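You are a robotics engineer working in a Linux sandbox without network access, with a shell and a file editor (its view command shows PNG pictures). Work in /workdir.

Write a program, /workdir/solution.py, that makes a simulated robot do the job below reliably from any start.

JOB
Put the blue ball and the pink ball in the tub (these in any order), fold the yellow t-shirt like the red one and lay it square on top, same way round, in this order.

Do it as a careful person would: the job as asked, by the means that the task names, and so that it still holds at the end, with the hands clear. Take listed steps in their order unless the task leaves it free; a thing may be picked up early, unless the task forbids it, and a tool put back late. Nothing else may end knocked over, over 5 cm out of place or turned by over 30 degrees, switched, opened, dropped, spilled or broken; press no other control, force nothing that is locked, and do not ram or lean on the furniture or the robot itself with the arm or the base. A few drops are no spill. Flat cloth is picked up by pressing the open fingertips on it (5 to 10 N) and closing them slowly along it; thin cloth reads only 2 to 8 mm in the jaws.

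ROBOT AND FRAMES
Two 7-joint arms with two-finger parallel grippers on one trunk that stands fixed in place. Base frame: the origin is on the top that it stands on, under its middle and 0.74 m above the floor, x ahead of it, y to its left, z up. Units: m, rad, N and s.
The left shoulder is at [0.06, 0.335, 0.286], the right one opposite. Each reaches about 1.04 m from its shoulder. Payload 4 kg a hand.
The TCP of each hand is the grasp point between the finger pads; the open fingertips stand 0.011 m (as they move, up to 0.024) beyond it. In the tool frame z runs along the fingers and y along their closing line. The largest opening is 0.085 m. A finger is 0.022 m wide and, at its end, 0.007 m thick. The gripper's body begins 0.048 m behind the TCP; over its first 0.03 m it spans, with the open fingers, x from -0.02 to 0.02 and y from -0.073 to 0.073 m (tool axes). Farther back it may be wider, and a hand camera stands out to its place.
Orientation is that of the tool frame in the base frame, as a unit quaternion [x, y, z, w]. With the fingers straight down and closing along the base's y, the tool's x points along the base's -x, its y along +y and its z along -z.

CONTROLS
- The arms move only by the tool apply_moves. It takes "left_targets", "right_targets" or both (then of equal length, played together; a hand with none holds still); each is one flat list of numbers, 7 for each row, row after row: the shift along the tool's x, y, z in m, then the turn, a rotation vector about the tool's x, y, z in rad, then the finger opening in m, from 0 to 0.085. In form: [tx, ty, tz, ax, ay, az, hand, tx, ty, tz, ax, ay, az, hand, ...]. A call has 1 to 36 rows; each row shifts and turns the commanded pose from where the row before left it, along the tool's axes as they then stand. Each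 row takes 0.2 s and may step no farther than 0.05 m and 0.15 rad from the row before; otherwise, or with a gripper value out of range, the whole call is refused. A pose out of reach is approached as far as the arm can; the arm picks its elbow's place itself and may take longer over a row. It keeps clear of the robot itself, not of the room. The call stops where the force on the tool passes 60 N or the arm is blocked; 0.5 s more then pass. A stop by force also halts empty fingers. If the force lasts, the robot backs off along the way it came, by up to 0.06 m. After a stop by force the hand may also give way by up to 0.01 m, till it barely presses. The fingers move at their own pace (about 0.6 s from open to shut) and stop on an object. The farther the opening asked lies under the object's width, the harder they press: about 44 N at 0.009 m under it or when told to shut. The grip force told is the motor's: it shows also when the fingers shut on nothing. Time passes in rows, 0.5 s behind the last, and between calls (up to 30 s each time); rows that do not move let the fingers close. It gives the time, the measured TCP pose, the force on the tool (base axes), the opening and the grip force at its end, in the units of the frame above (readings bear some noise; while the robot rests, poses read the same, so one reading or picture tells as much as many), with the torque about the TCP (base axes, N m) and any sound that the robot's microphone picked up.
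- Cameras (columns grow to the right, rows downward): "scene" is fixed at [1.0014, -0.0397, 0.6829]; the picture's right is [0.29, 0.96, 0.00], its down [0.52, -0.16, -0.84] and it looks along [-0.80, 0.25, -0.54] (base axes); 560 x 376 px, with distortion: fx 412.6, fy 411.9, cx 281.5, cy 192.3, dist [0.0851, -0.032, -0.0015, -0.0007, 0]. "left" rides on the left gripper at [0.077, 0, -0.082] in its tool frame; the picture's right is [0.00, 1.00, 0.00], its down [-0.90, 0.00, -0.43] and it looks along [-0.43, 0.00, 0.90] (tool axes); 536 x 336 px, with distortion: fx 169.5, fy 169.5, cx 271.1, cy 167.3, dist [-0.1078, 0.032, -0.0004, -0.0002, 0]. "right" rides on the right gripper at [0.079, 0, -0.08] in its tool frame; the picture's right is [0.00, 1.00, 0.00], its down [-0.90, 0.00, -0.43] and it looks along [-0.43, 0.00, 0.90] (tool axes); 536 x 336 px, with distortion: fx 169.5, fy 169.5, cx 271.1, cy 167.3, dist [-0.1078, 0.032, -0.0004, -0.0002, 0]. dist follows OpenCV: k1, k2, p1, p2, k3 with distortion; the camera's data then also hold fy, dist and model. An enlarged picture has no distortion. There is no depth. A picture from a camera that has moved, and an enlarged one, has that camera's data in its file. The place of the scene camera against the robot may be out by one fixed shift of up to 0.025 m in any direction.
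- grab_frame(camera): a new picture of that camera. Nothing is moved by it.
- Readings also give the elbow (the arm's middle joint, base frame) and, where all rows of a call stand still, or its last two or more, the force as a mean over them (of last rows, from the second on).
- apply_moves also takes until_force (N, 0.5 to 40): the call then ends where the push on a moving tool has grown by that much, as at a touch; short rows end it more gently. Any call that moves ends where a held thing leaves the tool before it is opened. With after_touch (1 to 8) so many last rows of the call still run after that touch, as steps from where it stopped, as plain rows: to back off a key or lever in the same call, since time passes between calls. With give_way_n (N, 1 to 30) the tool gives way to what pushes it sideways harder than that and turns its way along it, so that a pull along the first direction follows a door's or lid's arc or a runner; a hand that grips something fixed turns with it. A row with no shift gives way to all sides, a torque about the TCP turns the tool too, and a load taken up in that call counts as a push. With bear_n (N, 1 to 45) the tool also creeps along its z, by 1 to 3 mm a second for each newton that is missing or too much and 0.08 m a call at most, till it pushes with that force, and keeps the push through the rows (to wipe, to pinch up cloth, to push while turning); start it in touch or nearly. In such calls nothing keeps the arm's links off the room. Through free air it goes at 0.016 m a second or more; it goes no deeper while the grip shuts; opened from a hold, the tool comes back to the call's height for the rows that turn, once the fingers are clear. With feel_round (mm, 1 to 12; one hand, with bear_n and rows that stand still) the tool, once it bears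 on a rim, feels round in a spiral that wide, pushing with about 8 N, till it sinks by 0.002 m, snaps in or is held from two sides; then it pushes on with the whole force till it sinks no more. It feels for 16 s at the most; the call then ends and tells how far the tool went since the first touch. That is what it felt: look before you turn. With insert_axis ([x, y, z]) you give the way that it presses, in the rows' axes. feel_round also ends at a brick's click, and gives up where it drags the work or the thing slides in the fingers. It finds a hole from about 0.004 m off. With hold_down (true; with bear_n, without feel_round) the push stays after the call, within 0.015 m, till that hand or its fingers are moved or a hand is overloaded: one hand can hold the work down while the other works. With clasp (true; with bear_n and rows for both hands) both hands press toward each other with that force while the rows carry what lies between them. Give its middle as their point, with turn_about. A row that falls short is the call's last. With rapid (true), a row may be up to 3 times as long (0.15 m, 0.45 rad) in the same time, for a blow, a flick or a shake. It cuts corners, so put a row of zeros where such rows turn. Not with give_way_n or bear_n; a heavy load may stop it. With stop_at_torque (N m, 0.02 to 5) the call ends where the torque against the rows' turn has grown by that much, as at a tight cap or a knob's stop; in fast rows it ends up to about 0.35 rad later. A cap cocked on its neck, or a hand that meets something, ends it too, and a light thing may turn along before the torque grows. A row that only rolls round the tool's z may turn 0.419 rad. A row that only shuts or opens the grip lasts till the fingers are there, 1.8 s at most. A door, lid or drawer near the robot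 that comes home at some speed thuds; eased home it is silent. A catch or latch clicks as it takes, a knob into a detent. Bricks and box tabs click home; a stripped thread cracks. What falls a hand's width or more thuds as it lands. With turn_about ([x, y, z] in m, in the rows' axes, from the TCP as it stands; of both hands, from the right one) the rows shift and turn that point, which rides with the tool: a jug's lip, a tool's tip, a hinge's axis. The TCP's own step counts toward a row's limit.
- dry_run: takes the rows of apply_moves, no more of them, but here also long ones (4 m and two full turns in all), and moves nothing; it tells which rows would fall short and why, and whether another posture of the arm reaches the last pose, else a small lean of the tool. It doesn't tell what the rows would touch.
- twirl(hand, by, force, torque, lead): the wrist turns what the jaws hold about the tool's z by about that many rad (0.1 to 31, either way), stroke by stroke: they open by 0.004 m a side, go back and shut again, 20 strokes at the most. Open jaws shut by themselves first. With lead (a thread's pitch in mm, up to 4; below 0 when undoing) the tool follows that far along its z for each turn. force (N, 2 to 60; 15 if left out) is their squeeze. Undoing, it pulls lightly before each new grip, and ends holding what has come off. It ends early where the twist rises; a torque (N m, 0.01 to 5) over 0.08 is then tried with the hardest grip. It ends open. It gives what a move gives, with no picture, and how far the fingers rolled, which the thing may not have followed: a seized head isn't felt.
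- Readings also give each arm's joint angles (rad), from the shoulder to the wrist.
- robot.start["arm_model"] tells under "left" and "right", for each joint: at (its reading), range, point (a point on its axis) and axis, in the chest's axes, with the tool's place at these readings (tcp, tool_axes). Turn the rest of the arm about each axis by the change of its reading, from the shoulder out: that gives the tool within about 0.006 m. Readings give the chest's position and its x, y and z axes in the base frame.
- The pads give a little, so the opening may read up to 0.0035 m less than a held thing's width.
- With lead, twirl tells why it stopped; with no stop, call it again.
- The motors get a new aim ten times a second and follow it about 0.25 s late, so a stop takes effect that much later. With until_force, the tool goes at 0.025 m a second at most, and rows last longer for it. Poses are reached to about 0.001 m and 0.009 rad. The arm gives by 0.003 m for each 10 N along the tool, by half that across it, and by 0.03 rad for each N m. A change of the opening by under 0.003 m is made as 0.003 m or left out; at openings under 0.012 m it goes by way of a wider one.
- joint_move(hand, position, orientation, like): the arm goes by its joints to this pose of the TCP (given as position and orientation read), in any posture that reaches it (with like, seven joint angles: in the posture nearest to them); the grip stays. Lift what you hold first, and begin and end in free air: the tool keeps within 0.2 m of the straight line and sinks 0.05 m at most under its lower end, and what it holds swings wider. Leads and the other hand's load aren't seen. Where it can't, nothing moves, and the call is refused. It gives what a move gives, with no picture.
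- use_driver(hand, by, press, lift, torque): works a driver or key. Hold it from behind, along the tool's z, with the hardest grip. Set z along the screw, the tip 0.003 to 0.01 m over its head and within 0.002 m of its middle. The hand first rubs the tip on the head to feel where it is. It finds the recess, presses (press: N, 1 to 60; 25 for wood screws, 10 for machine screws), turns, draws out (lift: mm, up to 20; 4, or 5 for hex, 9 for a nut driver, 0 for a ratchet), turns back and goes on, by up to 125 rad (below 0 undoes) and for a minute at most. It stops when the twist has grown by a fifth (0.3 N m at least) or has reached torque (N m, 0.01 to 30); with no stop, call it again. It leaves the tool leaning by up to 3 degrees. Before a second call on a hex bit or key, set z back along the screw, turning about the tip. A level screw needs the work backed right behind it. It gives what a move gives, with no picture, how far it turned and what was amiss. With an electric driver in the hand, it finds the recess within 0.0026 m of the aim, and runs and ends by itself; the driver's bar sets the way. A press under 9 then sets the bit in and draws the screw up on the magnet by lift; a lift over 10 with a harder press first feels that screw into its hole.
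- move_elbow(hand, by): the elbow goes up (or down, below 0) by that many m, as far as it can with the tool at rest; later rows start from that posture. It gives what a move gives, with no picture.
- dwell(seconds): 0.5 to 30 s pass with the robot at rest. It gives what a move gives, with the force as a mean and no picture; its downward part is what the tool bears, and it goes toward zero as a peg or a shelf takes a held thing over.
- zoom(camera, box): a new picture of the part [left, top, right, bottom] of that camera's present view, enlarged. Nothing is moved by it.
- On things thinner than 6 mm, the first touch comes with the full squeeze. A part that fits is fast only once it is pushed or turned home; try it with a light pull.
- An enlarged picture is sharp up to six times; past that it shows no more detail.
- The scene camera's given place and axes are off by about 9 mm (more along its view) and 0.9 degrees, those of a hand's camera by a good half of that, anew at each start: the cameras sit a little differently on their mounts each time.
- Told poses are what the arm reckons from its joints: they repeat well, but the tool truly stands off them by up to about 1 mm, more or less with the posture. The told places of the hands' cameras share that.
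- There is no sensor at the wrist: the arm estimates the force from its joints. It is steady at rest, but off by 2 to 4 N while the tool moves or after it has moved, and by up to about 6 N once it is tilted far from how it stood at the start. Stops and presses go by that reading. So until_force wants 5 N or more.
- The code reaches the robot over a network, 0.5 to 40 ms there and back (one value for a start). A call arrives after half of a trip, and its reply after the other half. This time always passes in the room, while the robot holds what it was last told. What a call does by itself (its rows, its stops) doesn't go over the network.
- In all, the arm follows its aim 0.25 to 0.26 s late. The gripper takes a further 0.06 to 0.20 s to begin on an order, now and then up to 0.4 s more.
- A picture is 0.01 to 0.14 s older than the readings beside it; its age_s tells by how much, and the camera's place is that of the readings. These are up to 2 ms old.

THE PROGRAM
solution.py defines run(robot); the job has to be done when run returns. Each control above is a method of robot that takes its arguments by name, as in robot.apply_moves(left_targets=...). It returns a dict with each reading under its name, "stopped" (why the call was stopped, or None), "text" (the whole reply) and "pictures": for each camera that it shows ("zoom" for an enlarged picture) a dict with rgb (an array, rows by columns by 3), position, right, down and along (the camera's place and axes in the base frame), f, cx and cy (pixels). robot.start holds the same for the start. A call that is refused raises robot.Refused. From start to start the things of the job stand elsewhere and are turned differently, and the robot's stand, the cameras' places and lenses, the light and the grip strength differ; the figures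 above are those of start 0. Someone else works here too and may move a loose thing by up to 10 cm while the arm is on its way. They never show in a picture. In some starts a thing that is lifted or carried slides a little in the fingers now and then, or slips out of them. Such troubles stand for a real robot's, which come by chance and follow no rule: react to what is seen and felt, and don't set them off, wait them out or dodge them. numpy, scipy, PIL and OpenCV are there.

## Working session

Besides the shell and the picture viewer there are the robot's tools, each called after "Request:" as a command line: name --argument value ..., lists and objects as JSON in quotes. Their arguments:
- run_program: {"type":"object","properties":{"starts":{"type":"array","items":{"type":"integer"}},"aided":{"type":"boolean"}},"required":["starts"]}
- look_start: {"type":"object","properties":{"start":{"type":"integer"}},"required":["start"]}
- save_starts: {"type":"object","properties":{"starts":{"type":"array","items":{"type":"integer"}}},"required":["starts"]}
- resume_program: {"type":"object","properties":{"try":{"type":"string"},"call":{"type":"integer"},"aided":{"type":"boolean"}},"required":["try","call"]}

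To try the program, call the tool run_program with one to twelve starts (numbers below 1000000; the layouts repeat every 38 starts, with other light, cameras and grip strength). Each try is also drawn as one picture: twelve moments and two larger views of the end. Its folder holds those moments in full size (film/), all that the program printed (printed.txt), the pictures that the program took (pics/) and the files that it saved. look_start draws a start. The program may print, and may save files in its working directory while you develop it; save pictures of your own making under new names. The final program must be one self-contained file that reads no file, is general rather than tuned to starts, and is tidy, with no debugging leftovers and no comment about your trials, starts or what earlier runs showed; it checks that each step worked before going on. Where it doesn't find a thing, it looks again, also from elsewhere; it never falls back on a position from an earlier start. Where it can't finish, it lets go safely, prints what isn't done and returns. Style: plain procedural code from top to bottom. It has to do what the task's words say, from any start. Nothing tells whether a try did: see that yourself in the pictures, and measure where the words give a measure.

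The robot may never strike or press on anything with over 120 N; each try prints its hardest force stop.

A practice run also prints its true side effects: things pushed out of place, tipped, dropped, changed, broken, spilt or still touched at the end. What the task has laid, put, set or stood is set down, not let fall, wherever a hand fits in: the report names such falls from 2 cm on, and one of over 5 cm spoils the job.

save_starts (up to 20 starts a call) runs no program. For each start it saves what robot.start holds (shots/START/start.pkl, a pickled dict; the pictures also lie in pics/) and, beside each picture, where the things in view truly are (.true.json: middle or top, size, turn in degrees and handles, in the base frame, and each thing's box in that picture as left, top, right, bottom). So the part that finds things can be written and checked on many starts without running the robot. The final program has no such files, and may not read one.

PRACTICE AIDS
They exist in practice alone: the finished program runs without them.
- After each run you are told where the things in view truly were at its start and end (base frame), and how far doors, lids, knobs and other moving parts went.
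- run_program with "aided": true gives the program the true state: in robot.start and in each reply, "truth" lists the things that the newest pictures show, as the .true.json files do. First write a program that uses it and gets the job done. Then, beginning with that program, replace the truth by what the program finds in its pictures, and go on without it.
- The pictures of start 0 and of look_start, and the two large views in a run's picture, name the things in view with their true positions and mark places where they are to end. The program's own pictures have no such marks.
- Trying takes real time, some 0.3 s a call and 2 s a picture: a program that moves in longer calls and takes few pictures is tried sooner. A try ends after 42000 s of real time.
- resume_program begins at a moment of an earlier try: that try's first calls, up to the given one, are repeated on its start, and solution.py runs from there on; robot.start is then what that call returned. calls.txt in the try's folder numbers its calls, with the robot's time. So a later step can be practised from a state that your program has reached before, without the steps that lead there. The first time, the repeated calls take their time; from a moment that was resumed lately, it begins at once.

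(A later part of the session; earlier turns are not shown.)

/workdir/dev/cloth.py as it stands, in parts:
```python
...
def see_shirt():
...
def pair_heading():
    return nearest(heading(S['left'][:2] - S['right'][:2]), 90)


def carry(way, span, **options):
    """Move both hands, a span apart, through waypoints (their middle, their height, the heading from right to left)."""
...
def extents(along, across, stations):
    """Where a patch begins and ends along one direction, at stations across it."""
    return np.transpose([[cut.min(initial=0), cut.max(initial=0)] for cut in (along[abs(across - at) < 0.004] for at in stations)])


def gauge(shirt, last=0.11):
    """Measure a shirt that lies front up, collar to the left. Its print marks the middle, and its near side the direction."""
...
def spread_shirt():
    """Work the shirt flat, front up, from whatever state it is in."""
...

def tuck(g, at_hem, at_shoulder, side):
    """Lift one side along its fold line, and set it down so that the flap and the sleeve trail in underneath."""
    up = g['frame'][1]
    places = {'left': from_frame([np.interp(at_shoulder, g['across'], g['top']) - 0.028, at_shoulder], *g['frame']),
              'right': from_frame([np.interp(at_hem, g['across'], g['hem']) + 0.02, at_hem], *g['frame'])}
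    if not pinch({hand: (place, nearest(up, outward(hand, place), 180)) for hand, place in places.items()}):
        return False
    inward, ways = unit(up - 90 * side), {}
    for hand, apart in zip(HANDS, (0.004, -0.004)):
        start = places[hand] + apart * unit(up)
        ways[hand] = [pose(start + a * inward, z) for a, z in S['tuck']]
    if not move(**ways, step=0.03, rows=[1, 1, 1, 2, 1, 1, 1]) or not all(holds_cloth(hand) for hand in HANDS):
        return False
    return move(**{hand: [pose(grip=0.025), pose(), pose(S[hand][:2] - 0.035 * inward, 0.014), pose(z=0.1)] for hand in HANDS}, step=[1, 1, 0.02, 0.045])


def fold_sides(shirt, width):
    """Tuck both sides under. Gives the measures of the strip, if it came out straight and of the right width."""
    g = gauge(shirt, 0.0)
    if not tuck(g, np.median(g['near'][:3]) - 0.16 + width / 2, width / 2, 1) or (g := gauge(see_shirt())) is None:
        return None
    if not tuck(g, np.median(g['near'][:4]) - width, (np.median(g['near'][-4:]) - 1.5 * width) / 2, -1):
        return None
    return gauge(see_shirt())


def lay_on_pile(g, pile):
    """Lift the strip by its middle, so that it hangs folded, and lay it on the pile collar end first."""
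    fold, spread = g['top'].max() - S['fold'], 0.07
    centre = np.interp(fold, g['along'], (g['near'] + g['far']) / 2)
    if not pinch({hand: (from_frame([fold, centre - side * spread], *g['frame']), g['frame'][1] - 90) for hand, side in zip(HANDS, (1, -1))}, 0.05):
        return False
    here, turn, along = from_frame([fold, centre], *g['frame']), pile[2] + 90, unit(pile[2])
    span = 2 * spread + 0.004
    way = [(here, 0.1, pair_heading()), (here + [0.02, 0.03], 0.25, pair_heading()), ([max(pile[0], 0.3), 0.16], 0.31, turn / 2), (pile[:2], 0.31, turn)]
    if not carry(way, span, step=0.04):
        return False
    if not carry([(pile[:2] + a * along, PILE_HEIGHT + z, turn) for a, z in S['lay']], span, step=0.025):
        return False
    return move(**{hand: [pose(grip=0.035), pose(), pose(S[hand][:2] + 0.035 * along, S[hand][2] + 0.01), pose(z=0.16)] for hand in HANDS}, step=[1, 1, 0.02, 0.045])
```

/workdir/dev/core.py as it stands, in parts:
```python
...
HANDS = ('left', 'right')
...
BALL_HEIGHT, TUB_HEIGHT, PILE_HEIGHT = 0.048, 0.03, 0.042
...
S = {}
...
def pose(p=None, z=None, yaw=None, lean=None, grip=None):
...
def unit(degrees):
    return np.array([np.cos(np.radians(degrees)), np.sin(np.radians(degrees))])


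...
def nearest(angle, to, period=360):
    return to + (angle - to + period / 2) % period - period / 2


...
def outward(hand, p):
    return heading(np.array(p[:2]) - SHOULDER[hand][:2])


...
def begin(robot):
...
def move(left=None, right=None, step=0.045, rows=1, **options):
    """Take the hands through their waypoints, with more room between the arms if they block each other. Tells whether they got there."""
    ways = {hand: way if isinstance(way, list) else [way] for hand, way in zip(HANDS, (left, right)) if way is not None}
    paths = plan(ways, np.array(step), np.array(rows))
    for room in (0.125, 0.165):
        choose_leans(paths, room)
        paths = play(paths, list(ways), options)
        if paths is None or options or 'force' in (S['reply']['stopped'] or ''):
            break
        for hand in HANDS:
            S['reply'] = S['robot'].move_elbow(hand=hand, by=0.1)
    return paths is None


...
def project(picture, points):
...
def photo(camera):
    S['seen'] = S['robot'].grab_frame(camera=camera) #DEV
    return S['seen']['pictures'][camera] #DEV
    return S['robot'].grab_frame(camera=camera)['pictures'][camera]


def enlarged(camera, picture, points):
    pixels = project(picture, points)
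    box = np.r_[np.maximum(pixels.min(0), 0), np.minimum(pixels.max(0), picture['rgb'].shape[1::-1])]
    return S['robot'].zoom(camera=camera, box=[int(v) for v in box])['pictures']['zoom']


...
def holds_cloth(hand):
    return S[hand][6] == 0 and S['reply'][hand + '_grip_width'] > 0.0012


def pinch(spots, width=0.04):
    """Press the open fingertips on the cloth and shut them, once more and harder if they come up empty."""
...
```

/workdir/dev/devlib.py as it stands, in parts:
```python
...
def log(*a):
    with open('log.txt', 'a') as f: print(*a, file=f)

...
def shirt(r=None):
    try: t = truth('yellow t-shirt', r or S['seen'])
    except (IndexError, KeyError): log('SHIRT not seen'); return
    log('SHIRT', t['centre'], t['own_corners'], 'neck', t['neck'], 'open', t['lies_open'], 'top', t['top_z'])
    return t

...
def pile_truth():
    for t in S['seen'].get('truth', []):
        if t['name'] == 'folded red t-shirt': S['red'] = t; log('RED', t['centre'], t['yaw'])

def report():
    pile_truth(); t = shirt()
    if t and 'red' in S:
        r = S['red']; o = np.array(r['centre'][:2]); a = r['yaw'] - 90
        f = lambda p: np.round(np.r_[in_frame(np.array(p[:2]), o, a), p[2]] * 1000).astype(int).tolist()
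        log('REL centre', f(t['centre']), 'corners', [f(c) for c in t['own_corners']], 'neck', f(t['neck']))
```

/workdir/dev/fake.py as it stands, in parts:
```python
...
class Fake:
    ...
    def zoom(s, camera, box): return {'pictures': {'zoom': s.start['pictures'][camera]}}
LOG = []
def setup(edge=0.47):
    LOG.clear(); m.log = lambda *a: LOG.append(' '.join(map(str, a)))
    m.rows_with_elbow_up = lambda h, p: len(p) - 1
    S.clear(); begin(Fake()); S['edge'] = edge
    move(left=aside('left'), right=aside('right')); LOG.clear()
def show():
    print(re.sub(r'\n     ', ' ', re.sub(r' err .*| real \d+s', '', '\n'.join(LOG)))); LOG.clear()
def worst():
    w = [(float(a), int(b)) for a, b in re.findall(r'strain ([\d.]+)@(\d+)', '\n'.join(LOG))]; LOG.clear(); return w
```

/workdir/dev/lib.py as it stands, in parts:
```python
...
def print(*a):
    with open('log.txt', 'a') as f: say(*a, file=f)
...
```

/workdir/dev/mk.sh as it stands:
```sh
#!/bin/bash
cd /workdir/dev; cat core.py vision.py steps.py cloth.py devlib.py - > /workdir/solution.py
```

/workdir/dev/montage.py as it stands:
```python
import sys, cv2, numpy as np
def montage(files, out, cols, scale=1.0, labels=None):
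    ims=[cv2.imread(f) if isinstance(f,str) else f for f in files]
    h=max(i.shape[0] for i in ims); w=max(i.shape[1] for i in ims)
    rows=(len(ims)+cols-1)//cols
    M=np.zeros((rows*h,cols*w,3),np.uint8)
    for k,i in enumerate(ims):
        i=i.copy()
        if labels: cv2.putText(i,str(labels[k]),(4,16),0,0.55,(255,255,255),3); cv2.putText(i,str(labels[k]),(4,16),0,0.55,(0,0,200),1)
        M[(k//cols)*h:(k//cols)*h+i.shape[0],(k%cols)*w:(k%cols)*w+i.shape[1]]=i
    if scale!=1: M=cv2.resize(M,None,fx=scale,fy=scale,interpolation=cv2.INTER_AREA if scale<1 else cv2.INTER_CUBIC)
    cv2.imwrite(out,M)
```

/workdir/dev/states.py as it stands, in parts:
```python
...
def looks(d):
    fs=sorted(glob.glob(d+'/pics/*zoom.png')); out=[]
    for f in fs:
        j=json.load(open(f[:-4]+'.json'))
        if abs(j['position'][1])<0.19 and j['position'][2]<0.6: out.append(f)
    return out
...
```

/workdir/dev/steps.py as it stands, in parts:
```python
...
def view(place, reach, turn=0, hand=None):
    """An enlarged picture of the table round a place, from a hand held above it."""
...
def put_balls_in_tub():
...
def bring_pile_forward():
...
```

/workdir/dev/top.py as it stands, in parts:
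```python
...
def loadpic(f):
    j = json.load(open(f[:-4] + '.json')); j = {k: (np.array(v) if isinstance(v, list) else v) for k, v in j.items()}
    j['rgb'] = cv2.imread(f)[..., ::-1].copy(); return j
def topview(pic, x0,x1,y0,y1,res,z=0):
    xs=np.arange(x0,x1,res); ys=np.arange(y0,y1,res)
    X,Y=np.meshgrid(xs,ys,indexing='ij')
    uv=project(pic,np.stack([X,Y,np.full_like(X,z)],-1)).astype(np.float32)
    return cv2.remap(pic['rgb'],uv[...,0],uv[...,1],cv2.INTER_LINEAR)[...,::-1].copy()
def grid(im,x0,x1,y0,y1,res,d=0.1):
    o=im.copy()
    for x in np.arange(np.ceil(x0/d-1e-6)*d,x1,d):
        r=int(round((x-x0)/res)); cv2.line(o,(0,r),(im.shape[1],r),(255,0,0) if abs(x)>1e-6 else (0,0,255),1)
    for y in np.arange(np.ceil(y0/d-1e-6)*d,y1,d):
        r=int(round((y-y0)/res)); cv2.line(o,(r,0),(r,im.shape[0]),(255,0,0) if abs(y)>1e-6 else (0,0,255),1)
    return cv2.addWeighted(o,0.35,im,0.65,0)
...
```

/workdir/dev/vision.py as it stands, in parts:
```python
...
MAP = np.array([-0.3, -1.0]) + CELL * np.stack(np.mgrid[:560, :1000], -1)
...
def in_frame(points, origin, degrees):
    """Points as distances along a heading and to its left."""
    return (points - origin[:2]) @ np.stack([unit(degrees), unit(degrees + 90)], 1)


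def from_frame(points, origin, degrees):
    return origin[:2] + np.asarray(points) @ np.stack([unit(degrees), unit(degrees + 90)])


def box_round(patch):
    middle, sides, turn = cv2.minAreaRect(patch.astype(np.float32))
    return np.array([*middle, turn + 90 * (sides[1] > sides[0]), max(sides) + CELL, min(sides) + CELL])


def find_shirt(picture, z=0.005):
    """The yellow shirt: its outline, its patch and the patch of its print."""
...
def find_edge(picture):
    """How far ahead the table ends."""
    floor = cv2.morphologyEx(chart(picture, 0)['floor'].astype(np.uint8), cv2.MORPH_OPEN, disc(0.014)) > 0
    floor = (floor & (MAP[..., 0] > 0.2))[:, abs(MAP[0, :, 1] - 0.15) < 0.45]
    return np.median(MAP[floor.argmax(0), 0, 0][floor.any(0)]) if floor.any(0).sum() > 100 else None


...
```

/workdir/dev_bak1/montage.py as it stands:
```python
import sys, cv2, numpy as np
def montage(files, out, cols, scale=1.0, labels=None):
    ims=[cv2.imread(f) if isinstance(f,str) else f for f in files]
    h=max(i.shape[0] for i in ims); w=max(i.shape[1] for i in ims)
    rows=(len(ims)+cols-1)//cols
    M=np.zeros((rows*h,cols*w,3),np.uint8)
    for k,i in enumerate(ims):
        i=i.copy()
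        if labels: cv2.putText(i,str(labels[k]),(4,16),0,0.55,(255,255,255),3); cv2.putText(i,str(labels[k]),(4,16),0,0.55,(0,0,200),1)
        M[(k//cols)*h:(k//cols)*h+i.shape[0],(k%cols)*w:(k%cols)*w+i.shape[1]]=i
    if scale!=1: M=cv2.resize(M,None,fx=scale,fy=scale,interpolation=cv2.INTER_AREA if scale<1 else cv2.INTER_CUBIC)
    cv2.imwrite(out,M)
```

```bash
cd /workdir/dev; cat > rep.py <<'E'
"""rep.py RUNPREFIX [from] [res]: shirt looks and the last zooms in one picture, and the measures"""
import sys,glob,re,os; sys.path.insert(0,'/workdir/dev')
from states import *
a=sys.argv[1:]+[None]*4; box=(0.03,0.5,-0.33,0.25); r=float(a[2] or 0.0015); ims=[]; L=[]; rows=[]
for d in sorted(glob.glob('/workdir/runs/%s*'%a[0])):
    t=open(d+'/log.txt').read(); print(d); print('\n'.join(l[:170] for l in t.split('\n') if re.match(r'HEM|GAUGE|   (hem|top|near|far|SHORT)|REL|RED|PILE|VARIANT|PACK', l) or 'stopped in' in l and l[0]=='['))
    lk=looks(d); H=int((box[1]-box[0])/r)
    for f in lk[int(a[1] or 0):]:
        ims.append(grid(topview(loadpic(f),*box,r,0.006),*box,r)); L.append(d.split('start')[1]+' '+os.path.basename(f)[:3])
    rest=[f for f in sorted(glob.glob(d+'/pics/*zoom.png')) if lk and f>lk[-1] or not lk][-3:]
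    for f in rest:
        im=cv2.imread(f); w=int((box[3]-box[2])/r); s=H/im.shape[0]; im=cv2.resize(im,None,fx=s,fy=s); x=max(0,(im.shape[1]-w)//2); ims.append(im[:H,x:x+w]); L.append(os.path.basename(f)[:3])
montage(ims,'/workdir/view/a.png',int(a[3] or 4),1,L)
E
python3 rep.py 030
```

```text
/workdir/runs/030_start25
HEM 0.15 [[0.398, 0.142], [0.422, -0.156]]
GAUGE [ 0.278 -0.024] 91 print 0.0041 
   hem [-217, -217, -219, -220, -220, -222, -224, -224, -223, -225, -223, -225, -224] 
   top [179, 185, 191, 200, 196, 194, 192, 193, 195, 197, 205, 197, 188] 
   near [163, 163, 165, 164, 162, 164, 164, 165, 165, 165, 165, 164] 
   far [-155, -151, -149, -152, -154, -152, -152, -155, -155, -155, -155, -156]
GAUGE [ 0.278 -0.024] 91 print 0.0041 
   hem [-217, -217, -219, -220, -220, -222, -224, -224, -223, -225, -223, -225, -224] 
   top [179, 185, 191, 200, 196, 194, 192, 193, 195, 197, 205, 197, 188] 
   near [163, 163, 165, 164, 162, 164, 164, 165, 165, 165, 165, 164] 
   far [-155, -151, -149, -152, -154, -152, -152, -155, -155, -155, -155, -156]
GAUGE [ 0.23  -0.017] 91 print 0.004 
   hem [-225, -226, -228, -228, -228, -227, -229, -229, -228, -228, -228, -228, -239] 
   top [179, 184, 190, 196, 203, 195, 191, 189, 188, 188, 190, 195, 189] 
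   near [118, 114, 105, 105, 102, 104, 101, 103, 104, 108, 109, 112] 
   far [-154, -152, -155, -155, -154, -157, -155, -156, -156, -193, -221, -214]
GAUGE [ 0.264 -0.013] 89 print 0.0043 
   hem [0, -235, -235, -236, -236, -236, -237, -237, -240, -240, -240, -243, -243] 
   top [0, 185, 191, 193, 202, 196, 189, 189, 187, 186, 188, 194, 183] 
   near [123, 119, 118, 117, 118, 116, 117, 118, 117, 121, 122, 121] 
   far [-84, -79, -76, -75, -78, -80, -79, -76, -76, -75, -76, -75]
PILE [ 0.131  0.547 12.265  0.208  0.175]
PILE [ 0.266  0.402 15.068  0.209  0.176]
RED [0.265, 0.404, 0.031] 104.0
RED [0.265, 0.404, 0.031] 104.0
REL centre [6, 13, 54] corners [[-58, -100, 55], [-99, 83, 38], [-67, 32, 60], [-38, -19, 47]] neck [-98, 10, 44]
   SHORT
[t=229.9 n=3 real 11s strain 0.000@0] stopped in row 3 (left hand): the held thing left the tool; the commanded pose is now the measured one
   SHORT
RED [0.147, 0.541, 0.031] 108.0
REL centre [5, 12, 53] corners [[-60, -99, 55], [-100, 85, 38], [-67, 32, 59], [-38, -19, 47]] neck [-99, 11, 44]
```

View /workdir/view/a.png

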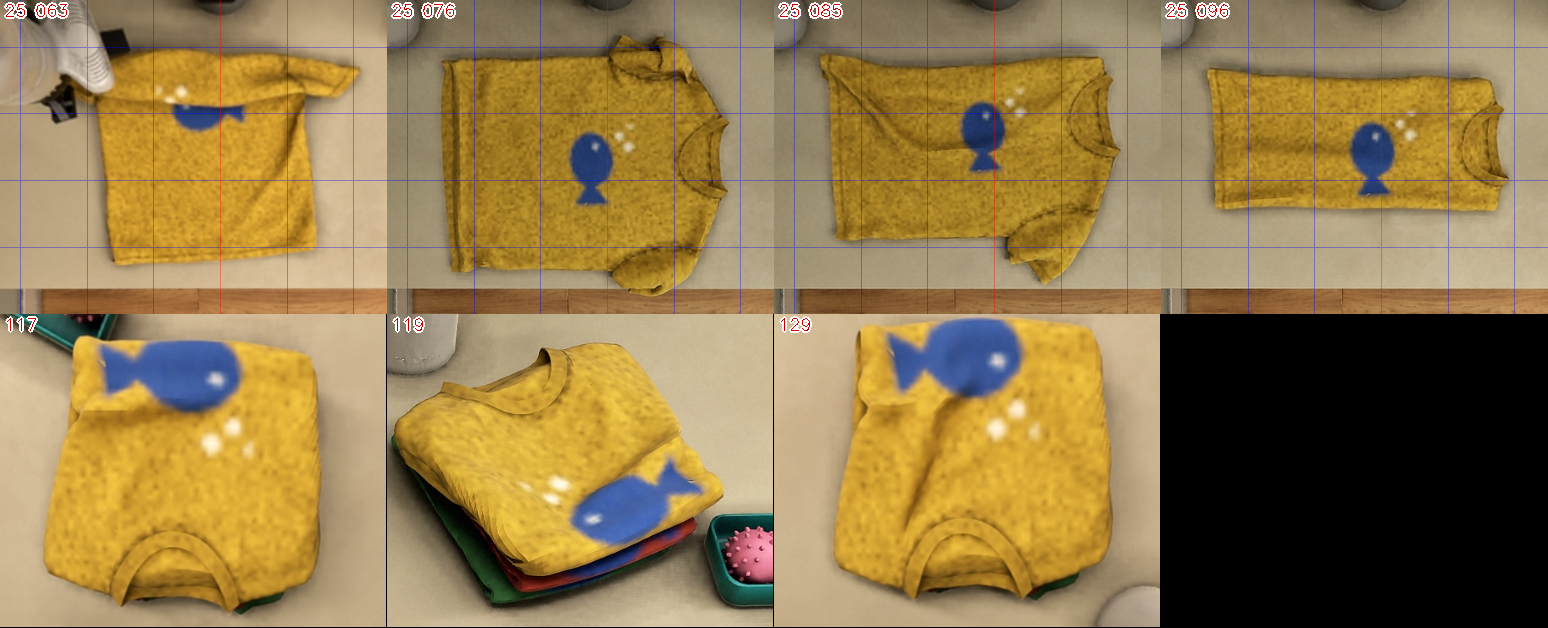

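```bash
cd /workdir/dev; python3 - <<'E'
s=open('devlib.py').read()
s=s.replace("""        log('REL centre', f(t['centre']), 'corners',""","""        log('REL box', [f(c)[:2] for c in t['corners']], 'top', t['top_z'])
        log('REL centre', f(t['centre']), 'corners',""")
open('devlib.py','w').write(s)
E
cat > pack.py <<'E'
"""top views of pile looks in the true frame of the red shirt"""
import sys,glob,re,os; sys.path.insert(0,'/workdir/dev')
from top import *
def packview(f, c, yaw, z, r=0.0008, R=0.16):
    pic=loadpic(f); a=np.arange(-R,R,r); U,V=np.meshgrid(a,a,indexing='ij'); e1=unit(yaw-90); e2=unit(yaw)
    P=np.dstack([c[0]+U*e1[0]+V*e2[0], c[1]+U*e1[1]+V*e2[1], np.full_like(U,z)])
    uv=project(pic,P).astype(np.float32); im=cv2.remap(pic['rgb'],uv[...,0],uv[...,1],cv2.INTER_LINEAR)[...,::-1].copy()
    px=lambda u,v:(int((v+R)/r),int((u+R)/r))
    cv2.rectangle(im,px(-0.1145,-0.0945),px(0.1145,0.0945),(255,0,0),1)
    cv2.rectangle(im,px(-0.1395,-0.1195),px(0.1395,0.1195),(0,0,255),1)
    return im
if __name__=='__main__':
    ims=[]
    for d in sorted(glob.glob('/workdir/runs/%s*'%sys.argv[1])):
        R=re.findall(r'RED (\[.*?\]) ([-\d.]+)',open(d+'/log.txt').read())
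        fs=[f for f in sorted(glob.glob(d+'/pics/*zoom.png')) if json.load(open(f[:-4]+'.json'))['position'][0]<0.8][-len(R):]
        ims+=[packview(f,eval(c),float(y),0.042 if i==0 else 0.055) for i,(f,(c,y)) in enumerate(zip(fs,R))]
    montage(ims,'/workdir/view/a.png',int((sys.argv+[3])[2]),1)
E
python3 pack.py 030; grep -n "" /workdir/runs/030_start25/calls.txt | sed -n '46,200p' | cut -d: -f2 | awk '{printf "%s:%s:%s ", $1,$2,substr($4,1,5)}'
```

```text
46:100.4:apply 47:100.4:grab_ 48:100.4:zoom 49:103.0:apply 50:108.5:apply 51:115.0:apply 52:120.2:apply 53:123.2:apply 54:124.3:move_ 55:131.3:apply 56:131.3:grab_ 57:131.3:zoom 58:132.9:move_ 59:138.7:apply 60:143.6:apply 61:145.6:apply 62:150.6:apply 63:150.7:grab_ 64:150.7:zoom 65:152.0:move_ 66:155.4:apply 67:158.6:move_ 68:161.3:apply 69:166.1:apply 70:167.8:apply 71:172.0:apply 72:172.0:grab_ 73:172.0:zoom 74:174.8:apply 75:174.8:grab_ 76:174.8:zoom 77:179.7:apply 78:185.8:apply 79:186.9:apply 80:188.5:move_ 81:192.6:apply 82:192.6:grab_ 83:192.6:zoom 84:198.3:apply 85:204.7:apply 86:210.6:apply 87:212.6:apply 88:217.7:apply 89:217.7:grab_ 90:217.7:zoom 91:217.7:grab_ 92:217.7:zoom 93:223.0:apply 94:228.9:apply 95:229.9:apply 96:230.7:move_ 97:231.5:move_ 98:232.2:apply 99:236.4:apply 100:236.4:grab_ 101:236.4:zoom 
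```

View /workdir/view/a.png

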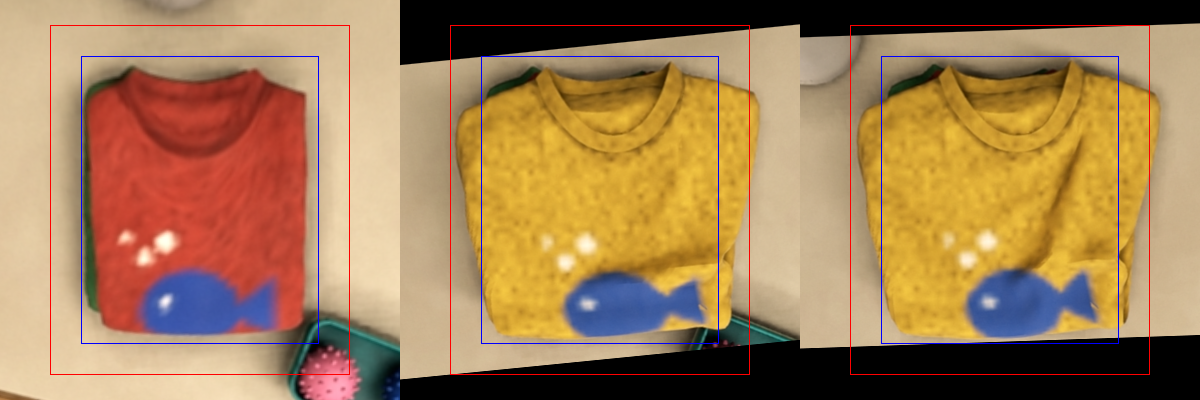

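```bash
cd /workdir/runs; for d in 01[2-9]_* 02[0-3]_*; do echo "== $d $(wc -l < $d/calls.txt) calls; $(tail -1 $d/calls.txt)"; done; for d in 013_start25 014_start25 015_start25 016_start25; do echo "=== $d"; awk '/^def run/{f=1} f' $d/solution.py | cut -c1-210 | head -24; done
```

```text
== 012_start25 25 calls; 25 65.8 s zoom
== 013_start25 41 calls; 41 105.8 s zoom
== 014_start25 46 calls; 46 123.3 s zoom
== 015_start25 43 calls; 43 120.6 s zoom
== 016_start25 54 calls; 54 147.7 s zoom
== 017_start25 54 calls; 54 139.6 s zoom
== 018_start25 57 calls; 57 144.4 s zoom
== 019_start25 58 calls; 58 144.7 s zoom
== 020_start25 57 calls; 57 148.8 s zoom
== 021_start25 54 calls; 54 135.3 s zoom
== 022_start25 63 calls; 63 147.6 s zoom
== 023_start25 60 calls; 60 150.0 s zoom
=== 013_start25
def run(robot):
    begin(robot)
    fold({'left': ([0.085, 0.075], -90), 'right': ([0.114, -0.215], 90)}, {'left': [0.251, 0.075], 'right': [0.222, -0.215]})
    look([0.27, -0.02])
    fold({'left': ([0.445, 0.075], -90), 'right': ([0.402, -0.212], 90)}, {'left': [0.259, 0.075], 'right': [0.302, -0.212]})
    look([0.27, -0.02])
    fold({'left': ([0.325, 0.135], 0), 'right': ([0.195, 0.135], 180)}, {'left': [0.325, -0.21], 'right': [0.195, -0.21]}, width=0.05, rise=0.7, drop=0.02, step=0.04)
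    photo('scene')
    look([0.27, -0.08])
=== 014_start25
def run(robot):
    begin(robot)
    tuck({'left': ([0.168, 0.135], -90), 'right': ([0.168, -0.218], 90)}, [1, 0])
    look([0.29, -0.02])
    tuck({'left': ([0.352, 0.135], -90), 'right': ([0.352, -0.218], -90)}, [-1, 0], 35)
    look([0.27, -0.02])
    move(right=pose([0.3, -0.35, 0.25]))
    log(pinch({'left': ([0.26, -0.035], 0)}, 0.06))
    c, ax = np.array([0.127, 0.548]), unit(11)
    move(left=[pose(z=0.15), pose(z=0.3), pose([0.33, 0.25, 0.32], yaw=40), pose([0.27, 0.5, 0.32], yaw=90)], step=0.035)
    enlarged('scene', photo('scene'), [[0.3, 0.25, 0.35], [0.3, 0.75, 0.0]]); shirt()
    l = -ax * 40
    move(left=[pose(c - ax * 0.125, 0.27, yaw=101), pose(), pose(c - ax * 0.10, 0.22), pose(c, 0.125), pose(c + ax * 0.06, 0.075, lean=l), pose(c + ax * 0.097, 0.06, lean=l),
               pose(grip=0.03, lean=l), pose(lean=l), pose(c + ax * 0.15, 0.08, lean=l), pose(z=0.2)], step=0.03, rows=[1, 3, 1, 1, 1, 2, 1, 1, 2, 1])
    move(left=viewpoint([c[0] + 0.05, c[1], 0.40], [c[0] - 0.05, c[1], 0], 11))
    enlarged('left', photo('left'), [[c[0] + 0.16, c[1] + 0.2, 0.04], [c[0] - 0.16, c[1] - 0.2, 0.04]]); shirt()
    enlarged('scene', photo('scene'), [[c[0], c[1] - 0.2, 0.15], [c[0] + 0.1, c[1] + 0.2, 0.0]])
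=== 015_start25
def run(robot):
    begin(robot)
    tuck({'left': ([0.168, 0.135], -90), 'right': ([0.168, -0.218], 90)}, [1, 0])
    look([0.29, -0.02])
    tuck({'left': ([0.346, 0.135], -90), 'right': ([0.346, -0.218], -90)}, [-1, 0])
    look([0.27, -0.02])
    move(right=pose([0.36, -0.12, 0.2]))
    log(pinch({'left': ([0.183, -0.035], -180), 'right': ([0.331, -0.035], 0)}, 0.05))
    way = [(0.0, 0.11), (0.09, 0.20), (0.13, 0.225), (0.13, 0.225), (0.07, 0.15), (0.0, 0.07), (-0.04, 0.035), (-0.07, 0.022)]
    ways = {h: [pose([x, y, z]) for y, z in way] + [pose(grip=0.035), pose(), pose([x, -0.10, 0.04]), pose(z=0.1)] for h, x in (('left', 0.181), ('right', 0.333))}
    move(**ways, step=0.03, rows=[1, 1, 1, 2, 1, 1, 1, 2, 1, 1, 2, 1])
    look([0.27, 0.0])
    enlarged('scene', photo('scene'), [[0.15, -0.15, 0.1], [0.35, 0.2, 0.0]])
=== 016_start25
def run(robot):
    begin(robot)
    v = variant(2, 'b')
    c, ax = np.array([0.127, 0.548]), unit(11); b = unit(101)
    move(right=pose([0.3, -0.35, 0.25]), left=pose([0.3, 0.1, 0.25], yaw=0))
    if v == 0:
        log(pinch({'left': ([0.252, -0.075], 0)}, 0.06))
        end, way, n, yaw = c + ax * 0.097, ax, 0.205, 101
        lift = [pose([0.257, -0.04, 0.1]), pose([0.257, 0.06, 0.22]), pose([0.27, 0.15, 0.31])]
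    else:
        log(pinch({'left': ([0.168, -0.072], -40)}, 0.06))
        end, way, n, yaw = c + ax * 0.093 - b * 0.075, (ax * 0.093 - b * 0.075) / 0.1195, 0.255, 61
        lift = [pose([0.21, -0.04, 0.12]), pose([0.29, 0.06, 0.26]), pose([0.32, 0.15, 0.35])]
    move(left=lift + [pose([0.33, 0.3, n + 0.11], yaw=yaw / 2), pose([0.27, 0.55, n + 0.11], yaw=yaw - 10)], step=0.035)
    enlarged('scene', photo('scene'), [[0.3, 0.35, 0.38], [0.3, 0.75, 0.05]]); shirt()
    l = -way * 35
    move(left=[pose(end - way * (n + 0.01), n + 0.075, yaw=yaw), pose(), pose(end - way * (n - 0.02), n + 0.03), pose(end - way * n / 2, n / 2 + 0.05), pose(end - way * 0.035, 0.08, lean=l), pose(end, 0.06, lea
               pose(grip=0.035, lean=l), pose(lean=l), pose(end + way * 0.04, 0.09, lean=l), pose(z=0.2)], step=0.03, rows=[1, 3, 1, 1, 1, 2, 1, 1, 2, 1])
    move(left=viewpoint([c[0] + 0.03, c[1], 0.42], [c[0] - 0.09, c[1], 0], 11))
    enlarged('left', photo('left'), [[c[0] + 0.16, c[1] + 0.2, 0.04], [c[0] - 0.16, c[1] - 0.2, 0.04]]); shirt()
    enlarged('scene', photo('scene'), [[c[0], c[1] - 0.2, 0.15], [c[0] + 0.1, c[1] + 0.2, 0.0]])
```

```bash
cd /workdir/dev; python3 - <<'E'
import sys,glob; sys.path.insert(0,'/workdir/dev')
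from montage import *
ims=[];L=[]
for n,k in (('013',3),('015',2),('017',1),('018',1),('019',1),('020',1),('021',1),('022',1),('023',1)):
    fs=[f for f in sorted(glob.glob('/workdir/runs/%s_*/pics/*zoom.png'%n))][-k:]
    ims+=fs; L+=[n+' '+f[-12:-9] for f in fs]
montage(ims,'/workdir/view/a.png',4,0.75,L)
E
for d in 017 021 023; do echo "=== $d"; awk '/^def run/{f=1} f' /workdir/runs/${d}_start25/solution.py | cut -c1-170 | head -12; done
```

```text
=== 017
def run(robot):
    begin(robot)
    v = variant(2, 'b')
    c, ax = np.array([0.127, 0.548]), unit(11); b = unit(101)
    move(right=pose([0.3, -0.35, 0.25]), left=pose([0.3, 0.1, 0.25], yaw=0))
    if v == 0:
        log(pinch({'left': ([0.252, -0.075], 0)}, 0.06))
        end, way, n, yaw = c + ax * 0.097, ax, 0.205, 101
        lift = [pose([0.257, -0.04, 0.1]), pose([0.257, 0.06, 0.22]), pose([0.27, 0.15, 0.31])]
    else:
        log(pinch({'left': ([0.168, -0.072], -40)}, 0.06))
        end, way, n, yaw = c + ax * 0.093 - b * 0.075, (ax * 0.093 - b * 0.075) / 0.1195, 0.255, 61
=== 021
def run(robot):
    begin(robot)
    c, a = np.array([0.127, 0.548]), 11; ax = unit(a)
    y = -0.035
    move(right=pose([0.18, y, 0.15], yaw=0, grip=0.05), left=pose([0.33, y, 0.15], yaw=0, grip=0.05))
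    lr, ll = (18, 0), (-12, 0)
    W = lambda p, l: [pose(p, 0.035, lean=l), pose(p, 0.002, lean=l), pose(p, 0.003, grip=0, lean=l), pose(lean=l)]
    move(right=W([0.176, y], lr), left=W([0.324, y], ll), rows=[1, 2, 1, 1])
    m0 = c + ax * 0.015
    if not both([((0.26, y), 0.1, 0), ((0.29, 0.0), 0.24, 5), ((0.34, 0.15), 0.30, 45), ((0.32, 0.38), 0.31, 85), ((0.24, 0.53), 0.31, 101)], 0.15, step=0.04): return
    enlarged('scene', photo('scene'), [[0.24, 0.35, 0.38], [0.24, 0.75, 0.05]]); shirt()
    if not both([(m0 - ax * 0.01, 0.30, a + 90), (m0, 0.265, a + 90), (m0 + ax * 0.06, 0.195, a + 90), (m0 + ax * 0.13, 0.12, a + 90), (m0 + ax * 0.195, 0.075, a + 90)], 
=== 023
def run(robot):
    begin(robot)
    c, a = np.array([0.127, 0.548]), 11; ax = unit(a)
    l = -ax * 10
    p = np.array([0.225, 0.567])
    move(left=[pose(p, 0.1, yaw=11, grip=OPEN, lean=l), pose(z=0.038, lean=l)], step=[0.045, 0.02])
    move(left=pose(lean=l), rows=5, bear_n=14); settle(); log(S['left'])
    move(left=pose(p - ax * 0.07, lean=l), step=0.01, bear_n=14); settle(); log(S['left'])
    top(c + [0.04, 0], 'left', 0.05, (0.2, 0.2), 20); pile()
    l = -unit(101) * 15
    p = c - ax * 0.07
    move(left=[pose(p, 0.1, yaw=101, grip=OPEN, lean=l), pose(z=0.036, lean=l)], step=[0.045, 0.02])
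```

View /workdir/view/a.png

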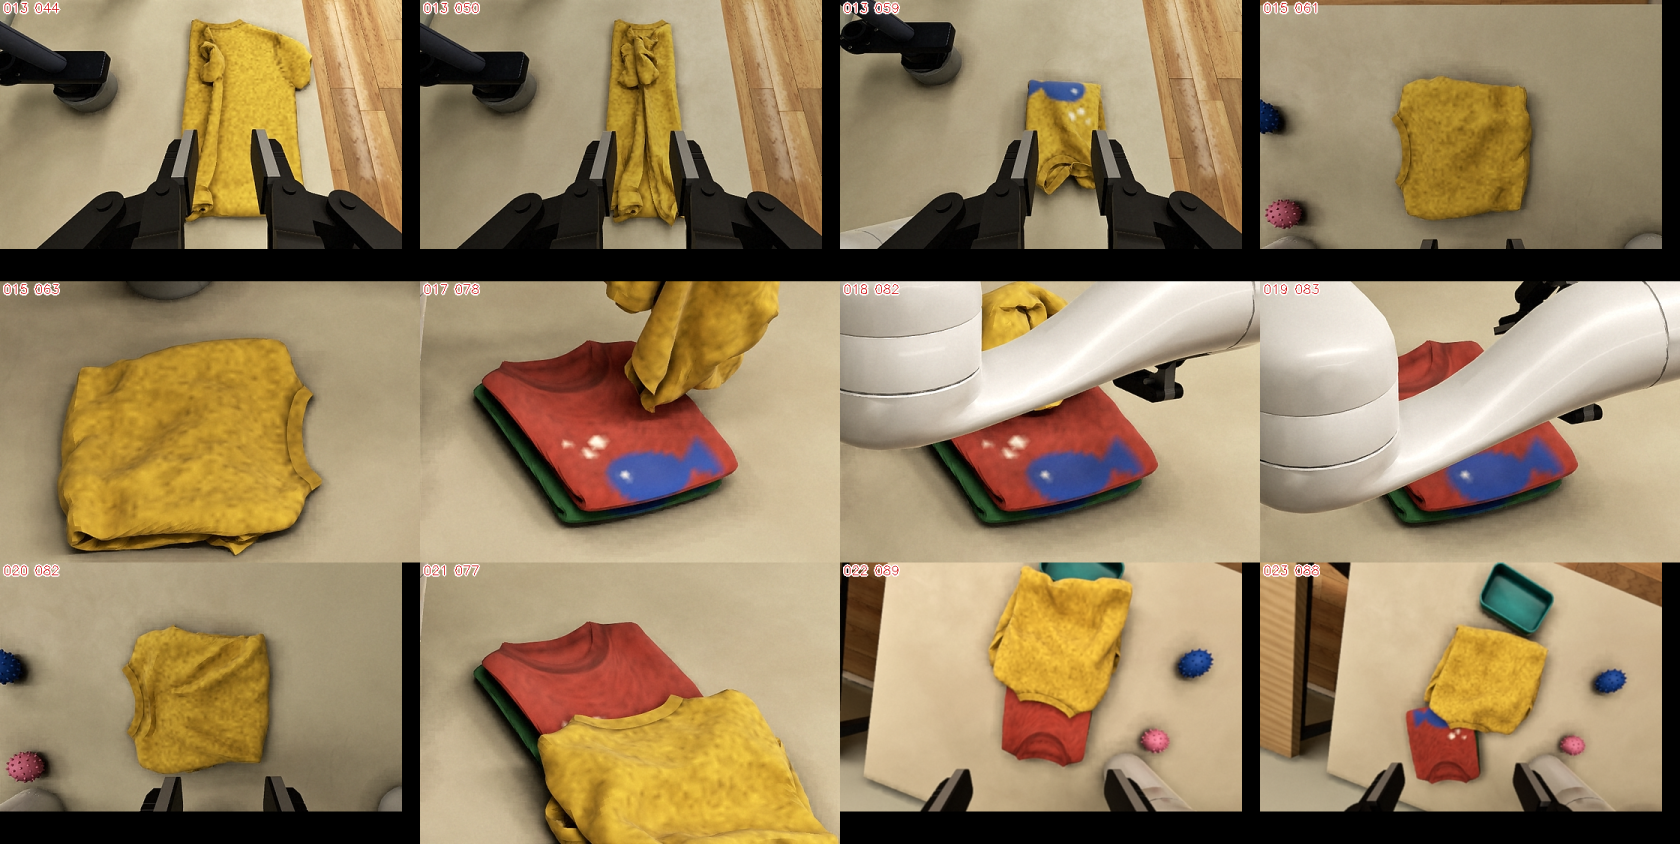

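```bash
cd /workdir/dev; python3 - <<'E'
s=open('cloth.py').read()
a=s.index('def tuck(')
s=s[:a]+'''def tuck(g, at_hem, at_shoulder, side):
    """Lift one side along its fold line, and set it down so that the flap and the sleeve trail in underneath."""
    up = g['frame'][1]
    places = {'left': from_frame([np.interp(at_shoulder, g['across'], g['top']) - 0.03, at_shoulder], *g['frame']),
              'right': from_frame([np.interp(at_hem, g['across'], g['hem']) + 0.02, at_hem], *g['frame'])}
    if not pinch({hand: (place, nearest(up, outward(hand, place), 180)) for hand, place in places.items()}):
        return False
    inward, ways = unit(up - 90 * side), {}
    for hand, apart in zip(HANDS, (0.004, -0.004)):
        start = places[hand] + apart * unit(up)
        ways[hand] = [pose(start + a * inward, z) for a, z in S['tuck'][side]]
    if not move(**ways, step=0.03, rows=[1, 1, 1, 2, 1, 1, 1]) or not all(holds_cloth(hand) for hand in HANDS):
        return False
    return release(-inward)


def release(way):
    """Open both hands a little and stroke the pinched cloth flat as they leave."""
    return move(**{hand: [pose(grip=0.025), pose(), pose(S[hand][:2] + 0.035 * way, S[hand][2] + 0.002), pose(z=S[hand][2] + 0.09)] for hand in HANDS},
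                step=[1, 1, 0.02, 0.045])


def fold_sides(shirt, width):
    """Tuck both sides under. Gives the measures of the strip, if it came out straight and of the right width."""
    g, line = gauge(shirt, 0.0), width / 2 - 0.015
    if not tuck(g, np.median(g['near'][:3]) - 0.16 + line, line, 1) or (g := gauge(see_shirt())) is None:
        return None
    if not tuck(g, np.median(g['near'][:4]) - width + 0.018, (np.median(g['near'][-4:]) - width + 0.018 - line) / 2, -1):
        return None
    return gauge(see_shirt())


def pinch_across(frame, at, centre, spread, width):
    """Pinch a strip near both its sides, the left hand at the far one."""
    return pinch({hand: (from_frame([at, centre - side * spread], *frame), frame[1] - 90) for hand, side in zip(HANDS, (1, -1))}, width)


def fold_in_half(g):
    """Draw the middle of the strip over its hem, so that the hem half turns over like a page and the collar half follows."""
    fold, up = g['top'].max() - S['fold'], g['frame'][1]
    centre = np.interp(fold, g['along'], (g['near'] + g['far']) / 2)
    if not pinch_across(g['frame'], fold, centre, 0.068, 0.04):
        return False
    way = [(from_frame([fold - a, centre], *g['frame']), z, pair_heading()) for a, z in S['page']]
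    return carry(way, 0.14, step=0.03) and release(-unit(up))


def lay_on_pile(packet, pile):
    """Lift the folded shirt by its open end, and lay it on the pile fold first."""
    box = box_round(packet['patch'])
    frame = box, nearest(box[2], 90, 90)
    u, v = in_frame(packet['patch'], *frame).T
    top, centre = extents(u, v, [-0.068, 0.068])[1].mean(), np.mean(extents(v, u, [0.03, 0.05, 0.07]))
    log('PACK', np.round(box, 3), round(top, 3), round(centre, 3), np.round(extents(v, u, np.linspace(-0.09, 0.07, 9)) * 1000).astype(int).tolist()) #DEV
    if not pinch_across(frame, top - S['inset'], centre, 0.068, S['width']):
        return False
    here, turn, along = from_frame([top - S['inset'], centre], *frame), pile[2] + 90, unit(pile[2])
    way = [(here - 0.04 * unit(frame[1]), 0.1, pair_heading()), (here - 0.08 * unit(frame[1]), 0.22, pair_heading()),
           ([max(pile[0], 0.3), 0.1], 0.29, turn / 2), (pile[:2] + 0.08 * along, 0.29, turn)]
    if not carry(way, 0.14, step=0.04):
        return False
    enlarged('scene', photo('scene'), [[*S['pile'][:2] + d, z] for d in (-0.15, 0.2) for z in (0, 0.35)]) #DEV
    return carry([(pile[:2] + a * along, PILE_HEIGHT + z, turn) for a, z in S['lay']], 0.14, step=0.025) and release(-along)
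'''
open('cloth.py','w').write(s)
s=open('core.py').read()
s=s.replace("if paths is None or options or 'force' in (S['reply']['stopped'] or ''):","if paths is None or options or 'held thing' in (S['reply']['stopped'] or '') or 'force' in (S['reply']['stopped'] or ''):")
open('core.py','w').write(s)
E
grep -h "stopped in" /workdir/runs/*/log.txt | sed 's/.*stopped in row [0-9]* //' | cut -c1-100 | sort | uniq -c
cat > /tmp/body.py <<'E'
T0 = [(0.03, 0.06), (0.09, 0.125), (0.15, 0.14), (0.15, 0.14), (0.07, 0.052)]
S0 = dict(tries=6, tuck={1: T0 + [(0.0, 0.025), (-0.01, 0.012)], -1: T0 + [(0.015, 0.022), (0.005, 0.012)]}, fold=0.222,
          page=[(0.02, 0.07), (0.08, 0.115), (0.16, 0.13), (0.22, 0.125), (0.28, 0.07), (0.32, 0.018)], inset=0.028, width=0.05,
          lay=[(0.1, 0.21)] * 3 + [(0.095, 0.16), (0.03, 0.1), (-0.02, 0.05), (-0.05, 0.022)])
def run(robot):
    begin(robot); S.update(S0)
    if robot.start['time'] < 1:
        print('balls', put_balls_in_tub())
        S['edge'] = find_edge(S['wide'])
    else: S['edge'] = 0.47
    s = spread_shirt()
    if s is None: return
    g = fold_sides(s, 0.183)
    if g is None: return
    print(fold_in_half(g))
    if not bring_pile_forward(): return
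    pile_truth()
    p = find_shirt(view([0.28, -0.18], 0.3), 0.012); shirt()
    print(lay_on_pile(p, S['pile']))
    view(S['pile'], 0.24); report()
    enlarged('scene', photo('scene'), [[*S['pile'][:2] + d, z] for d in (-0.15, 0.15) for z in (0, 0.1)])
E
./mk.sh < /tmp/body.py; cat > /tmp/f.py <<'E'
import sys,glob; sys.path.insert(0,'/workdir/dev')
from top import loadpic
from states import looks
from fake import *
setup(); S.update(S0); s=find_shirt(loadpic(looks('/workdir/runs/030_start25')[-1])); view([0.26,-0.02],0.39)
g=gauge(s); LOG.clear(); fold_in_half(g); show()
pk={'patch':MAP[(abs(MAP[...,0]-0.28)<0.09)&(abs(MAP[...,1]+0.25)<0.11)]}
for p in ([0.266,0.40,15],[0.3,0.37,21],[0.24,0.48,34],[0.29,0.34,-2],[0.3,0.47,-4],[0.31,0.38,42],[0.33,0.3,15],[0.25,0.2,15]):
    setup(); S.update(S0); S['pile']=np.array(p); view(p[:2],0.36); view([0.28,-0.18],0.3);  LOG.clear(); lay_on_pile(pk,np.array(p)); view(p[:2],0.25); print(p,worst()) if p[0]!=0.266 else show()
E
python3 /tmp/f.py
```

```text
      2 (left hand): the arm was blocked (arm near the other arm); the commanded pose is now the measured on
      4 (left hand): the arm was blocked (forearm on something outside); the commanded pose is now the measu
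      2 (left hand): the arm was blocked (hand on something outside); the commanded pose is now the measured
      8 (left hand): the arm was blocked (upper arm on something outside); the commanded pose is now the mea
      1 (left hand): the arm was blocked; the commanded pose is now the measured one
      1 (left hand): the arm was blocked; the commanded pose is now the measured one']
      2 (left hand): the force on the tool changed by as much as was asked; the commanded pose now lies on t
      2 (left hand): the force on the tool passed its limit at 73 N (the readings are from after the stop); 
      5 (left hand): the held thing left the tool; the commanded pose is now the measured one
      5 (left hand): the held thing left the tool; the commanded pose is now the measured one']
      2 (right hand): the force on the tool changed by as much as was asked; the commanded pose now lies on 
[t=14.1 n=20 strain 0.000@36]  L [0.311, -0.034, 0.006] yaw -1 lean [-30.0, 1.0] R [0.176, -0.031, 0.001] yaw -16 lean [5.0, -1.0]
[t=18.4 n=19 strain 0.002@36]  L [0.305, -0.354, 0.018] yaw -1 lean [-38.0, -33.0] R [0.165, -0.351, 0.018] yaw -16 lean [-28.0, 16.0]
[t=20.1 n=6 strain 0.001@36]  L [0.304, -0.389, 0.108] yaw -1 lean [-32.0, -31.0] R [0.164, -0.386, 0.108] yaw -16 lean [-21.0, 18.0]
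PACK [ 0.28  -0.25  90.     0.222  0.178] 0.11 -0.0 [[-88, -88, -88, -88, -88, -88, -88, -88, -88], [88, 88, 88, 88, 88, 88, 88, 88, 88]]
[t=15.8 n=23 strain 0.012@3]  L [0.348, -0.168, 0.004] yaw 15 lean [-19.0, -5.0] R [0.212, -0.168, 0.006] yaw -45 lean [-21.0, 21.0]
[t=21.9 n=28 strain 0.001@10]  L [0.325, 0.488, 0.29] yaw 120 lean [-7.0, -2.0] R [0.361, 0.353, 0.29] yaw 60 lean [1.0, 24.0]
[t=25.6 n=16 strain 0.000@11]  L [0.2, 0.455, 0.064] yaw 120 lean [-11.0, -6.0] R [0.236, 0.319, 0.064] yaw 60 lean [1.0, 16.0]
[t=27.3 n=6 strain 0.000@0]  L [0.166, 0.446, 0.154] yaw 120 lean [-14.0, -10.0] R [0.202, 0.31, 0.154] yaw 60 lean [1.0, 12.0]
[t=32.0 n=21 strain 0.012@3]  L [0.203, 0.4, 0.366] yaw 0 lean [8.0, 0.0] R [0.36, -0.436, 0.286] yaw 0 lean [0.0, 0.0]
[0.3, 0.37, 21] [(0.002, 9), (0.0, 10), (0.0, 36), (0.0, 0), (0.002, 9)]
[0.24, 0.48, 34] [(0.003, 9), (0.001, 11), (0.001, 11), (0.0, 0), (0.003, 9)]
[0.29, 0.34, -2] [(0.008, 9), (0.0, 10), (0.0, 11), (0.0, 0), (0.008, 9)]
[0.3, 0.47, -4] [(0.0, 10), (0.0, 10), (0.0, 11), (0.0, 25), (0.0, 11)]
[0.31, 0.38, 42] [(0.0, 36), (0.0, 10), (0.0, 11), (0.0, 0), (0.0, 35)]
[0.33, 0.3, 15] [(0.0, 10), (0.0, 10), (0.0, 11), (0.0, 0), (0.0, 36)]
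[0.25, 0.2, 15] [(0.0, 36), (0.0, 10), (0.0, 0), (0.0, 0), (0.039, 28)]
```

```bash
cd /workdir/dev; python3 - <<'E'
s=open('core.py').read()
s=s.replace("if paths is None or options or 'held thing' in (S['reply']['stopped'] or '') or 'force' in (S['reply']['stopped'] or ''):","if paths is None or options or 'other arm' not in (S['reply']['stopped'] or 'other arm'):")
open('core.py','w').write(s)
s=open('cloth.py').read()
s=s.replace('''def pinch_across(frame, at, centre, spread, width):
    """Pinch a strip near both its sides, the left hand at the far one."""
    return pinch({hand: (from_frame([at, centre - side * spread], *frame), frame[1] - 90) for hand, side in zip(HANDS, (1, -1))}, width)
''','''def pinch_across(frame, at, centre, spread, width):
    """Pinch a strip near both its sides. The left hand takes the one to which the spread leads."""
    return pinch({hand: (from_frame([at, centre + side * spread], *frame), frame[1] - 90) for hand, side in zip(HANDS, (1, -1))}, width)
''').replace("pinch_across(g['frame'], fold, centre, 0.068, 0.04)","pinch_across(g['frame'], fold, centre, S.get('sp', 0.068), 0.04)").replace("centre, 0.068, S['width'])","centre, -0.068, S['width'])")
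open('cloth.py','w').write(s)
E
sed -i 's/page=\[.*\], inset/page=[(-0.01, 0.07), (-0.04, 0.12), (0.04, 0.13), (0.11, 0.125), (0.17, 0.07), (0.215, 0.018)], inset/' /tmp/body.py; ./mk.sh < /tmp/body.py; cat > /tmp/f.py <<'E'
import sys,glob; sys.path.insert(0,'/workdir/dev')
from top import loadpic
from states import looks
from fake import *
for sp in (0.068,-0.068):
    setup(); S.update(S0); S['sp']=sp; s=find_shirt(loadpic(looks('/workdir/runs/030_start25')[-1])); view([0.26,-0.02],0.39)
    g=gauge(s); g['frame'][0][0]+=0.03; LOG.clear(); fold_in_half(g); show()
pk={'patch':MAP[(abs(MAP[...,0]-0.28)<0.09)&(abs(MAP[...,1]+0.14)<0.11)]}
for p in ([0.266,0.40,15],):
    setup(); S.update(S0); S['pile']=np.array(p); view(p[:2],0.36); view([0.28,-0.18],0.3);  LOG.clear(); lay_on_pile(pk,np.array(p)); view(p[:2],0.25); print(p,worst()) if p[0]!=0.266 else show()
E
python3 /tmp/f.py
```

```text
[t=14.1 n=20 strain 0.000@37]  L [0.206, -0.031, 0.006] yaw 14 lean [29.0, 7.0] R [0.341, -0.034, 0.0] yaw -1 lean [0.0, -0.0]
[t=18.0 n=17 strain 0.000@37]  L [0.198, -0.246, 0.018] yaw 14 lean [21.0, -10.0] R [0.338, -0.249, 0.018] yaw -1 lean [-2.0, 0.0]
[t=19.7 n=6 strain 0.000@37]  L [0.197, -0.281, 0.108] yaw 14 lean [17.0, -18.0] R [0.337, -0.284, 0.108] yaw -1 lean [-4.0, 2.0]
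[t=14.1 n=20 strain 0.000@36]  L [0.341, -0.034, 0.006] yaw -1 lean [-30.0, 1.0] R [0.206, -0.031, 0.001] yaw -16 lean [5.0, -1.0]
[t=18.0 n=17 strain 0.001@10]  L [0.338, -0.249, 0.018] yaw -1 lean [-39.0, -15.0] R [0.198, -0.246, 0.018] yaw -16 lean [-6.0, -21.0]
[t=19.7 n=6 strain 0.001@10]  L [0.337, -0.284, 0.108] yaw -1 lean [-40.0, -23.0] R [0.197, -0.281, 0.108] yaw -16 lean [-6.0, -26.0]
PACK [ 0.28  -0.14  90.     0.222  0.178] 0.11 -0.0 [[-88, -88, -88, -88, -88, -88, -88, -88, -88], [88, 88, 88, 88, 88, 88, 88, 88, 88]]
[t=15.2 n=20 strain 0.012@3]  L [0.348, -0.058, 0.003] yaw 0 lean [-15.0, -0.0] R [0.212, -0.058, 0.003] yaw -15 lean [14.0, -4.0]
[t=20.7 n=25 strain 0.000@36]  L [0.325, 0.488, 0.29] yaw 105 lean [-13.0, -12.0] R [0.361, 0.353, 0.29] yaw 90 lean [14.0, 18.0]
[t=24.4 n=16 strain 0.000@36]  L [0.2, 0.455, 0.064] yaw 105 lean [-4.0, -15.0] R [0.236, 0.319, 0.064] yaw 90 lean [3.0, 16.0]
[t=26.1 n=6 strain 0.000@0]  L [0.166, 0.446, 0.154] yaw 105 lean [-7.0, -17.0] R [0.202, 0.31, 0.154] yaw 90 lean [3.0, 14.0]
[t=30.6 n=20 strain 0.012@3]  L [0.203, 0.4, 0.366] yaw 0 lean [8.0, 0.0] R [0.36, -0.436, 0.286] yaw 0 lean [0.0, 0.0]
```

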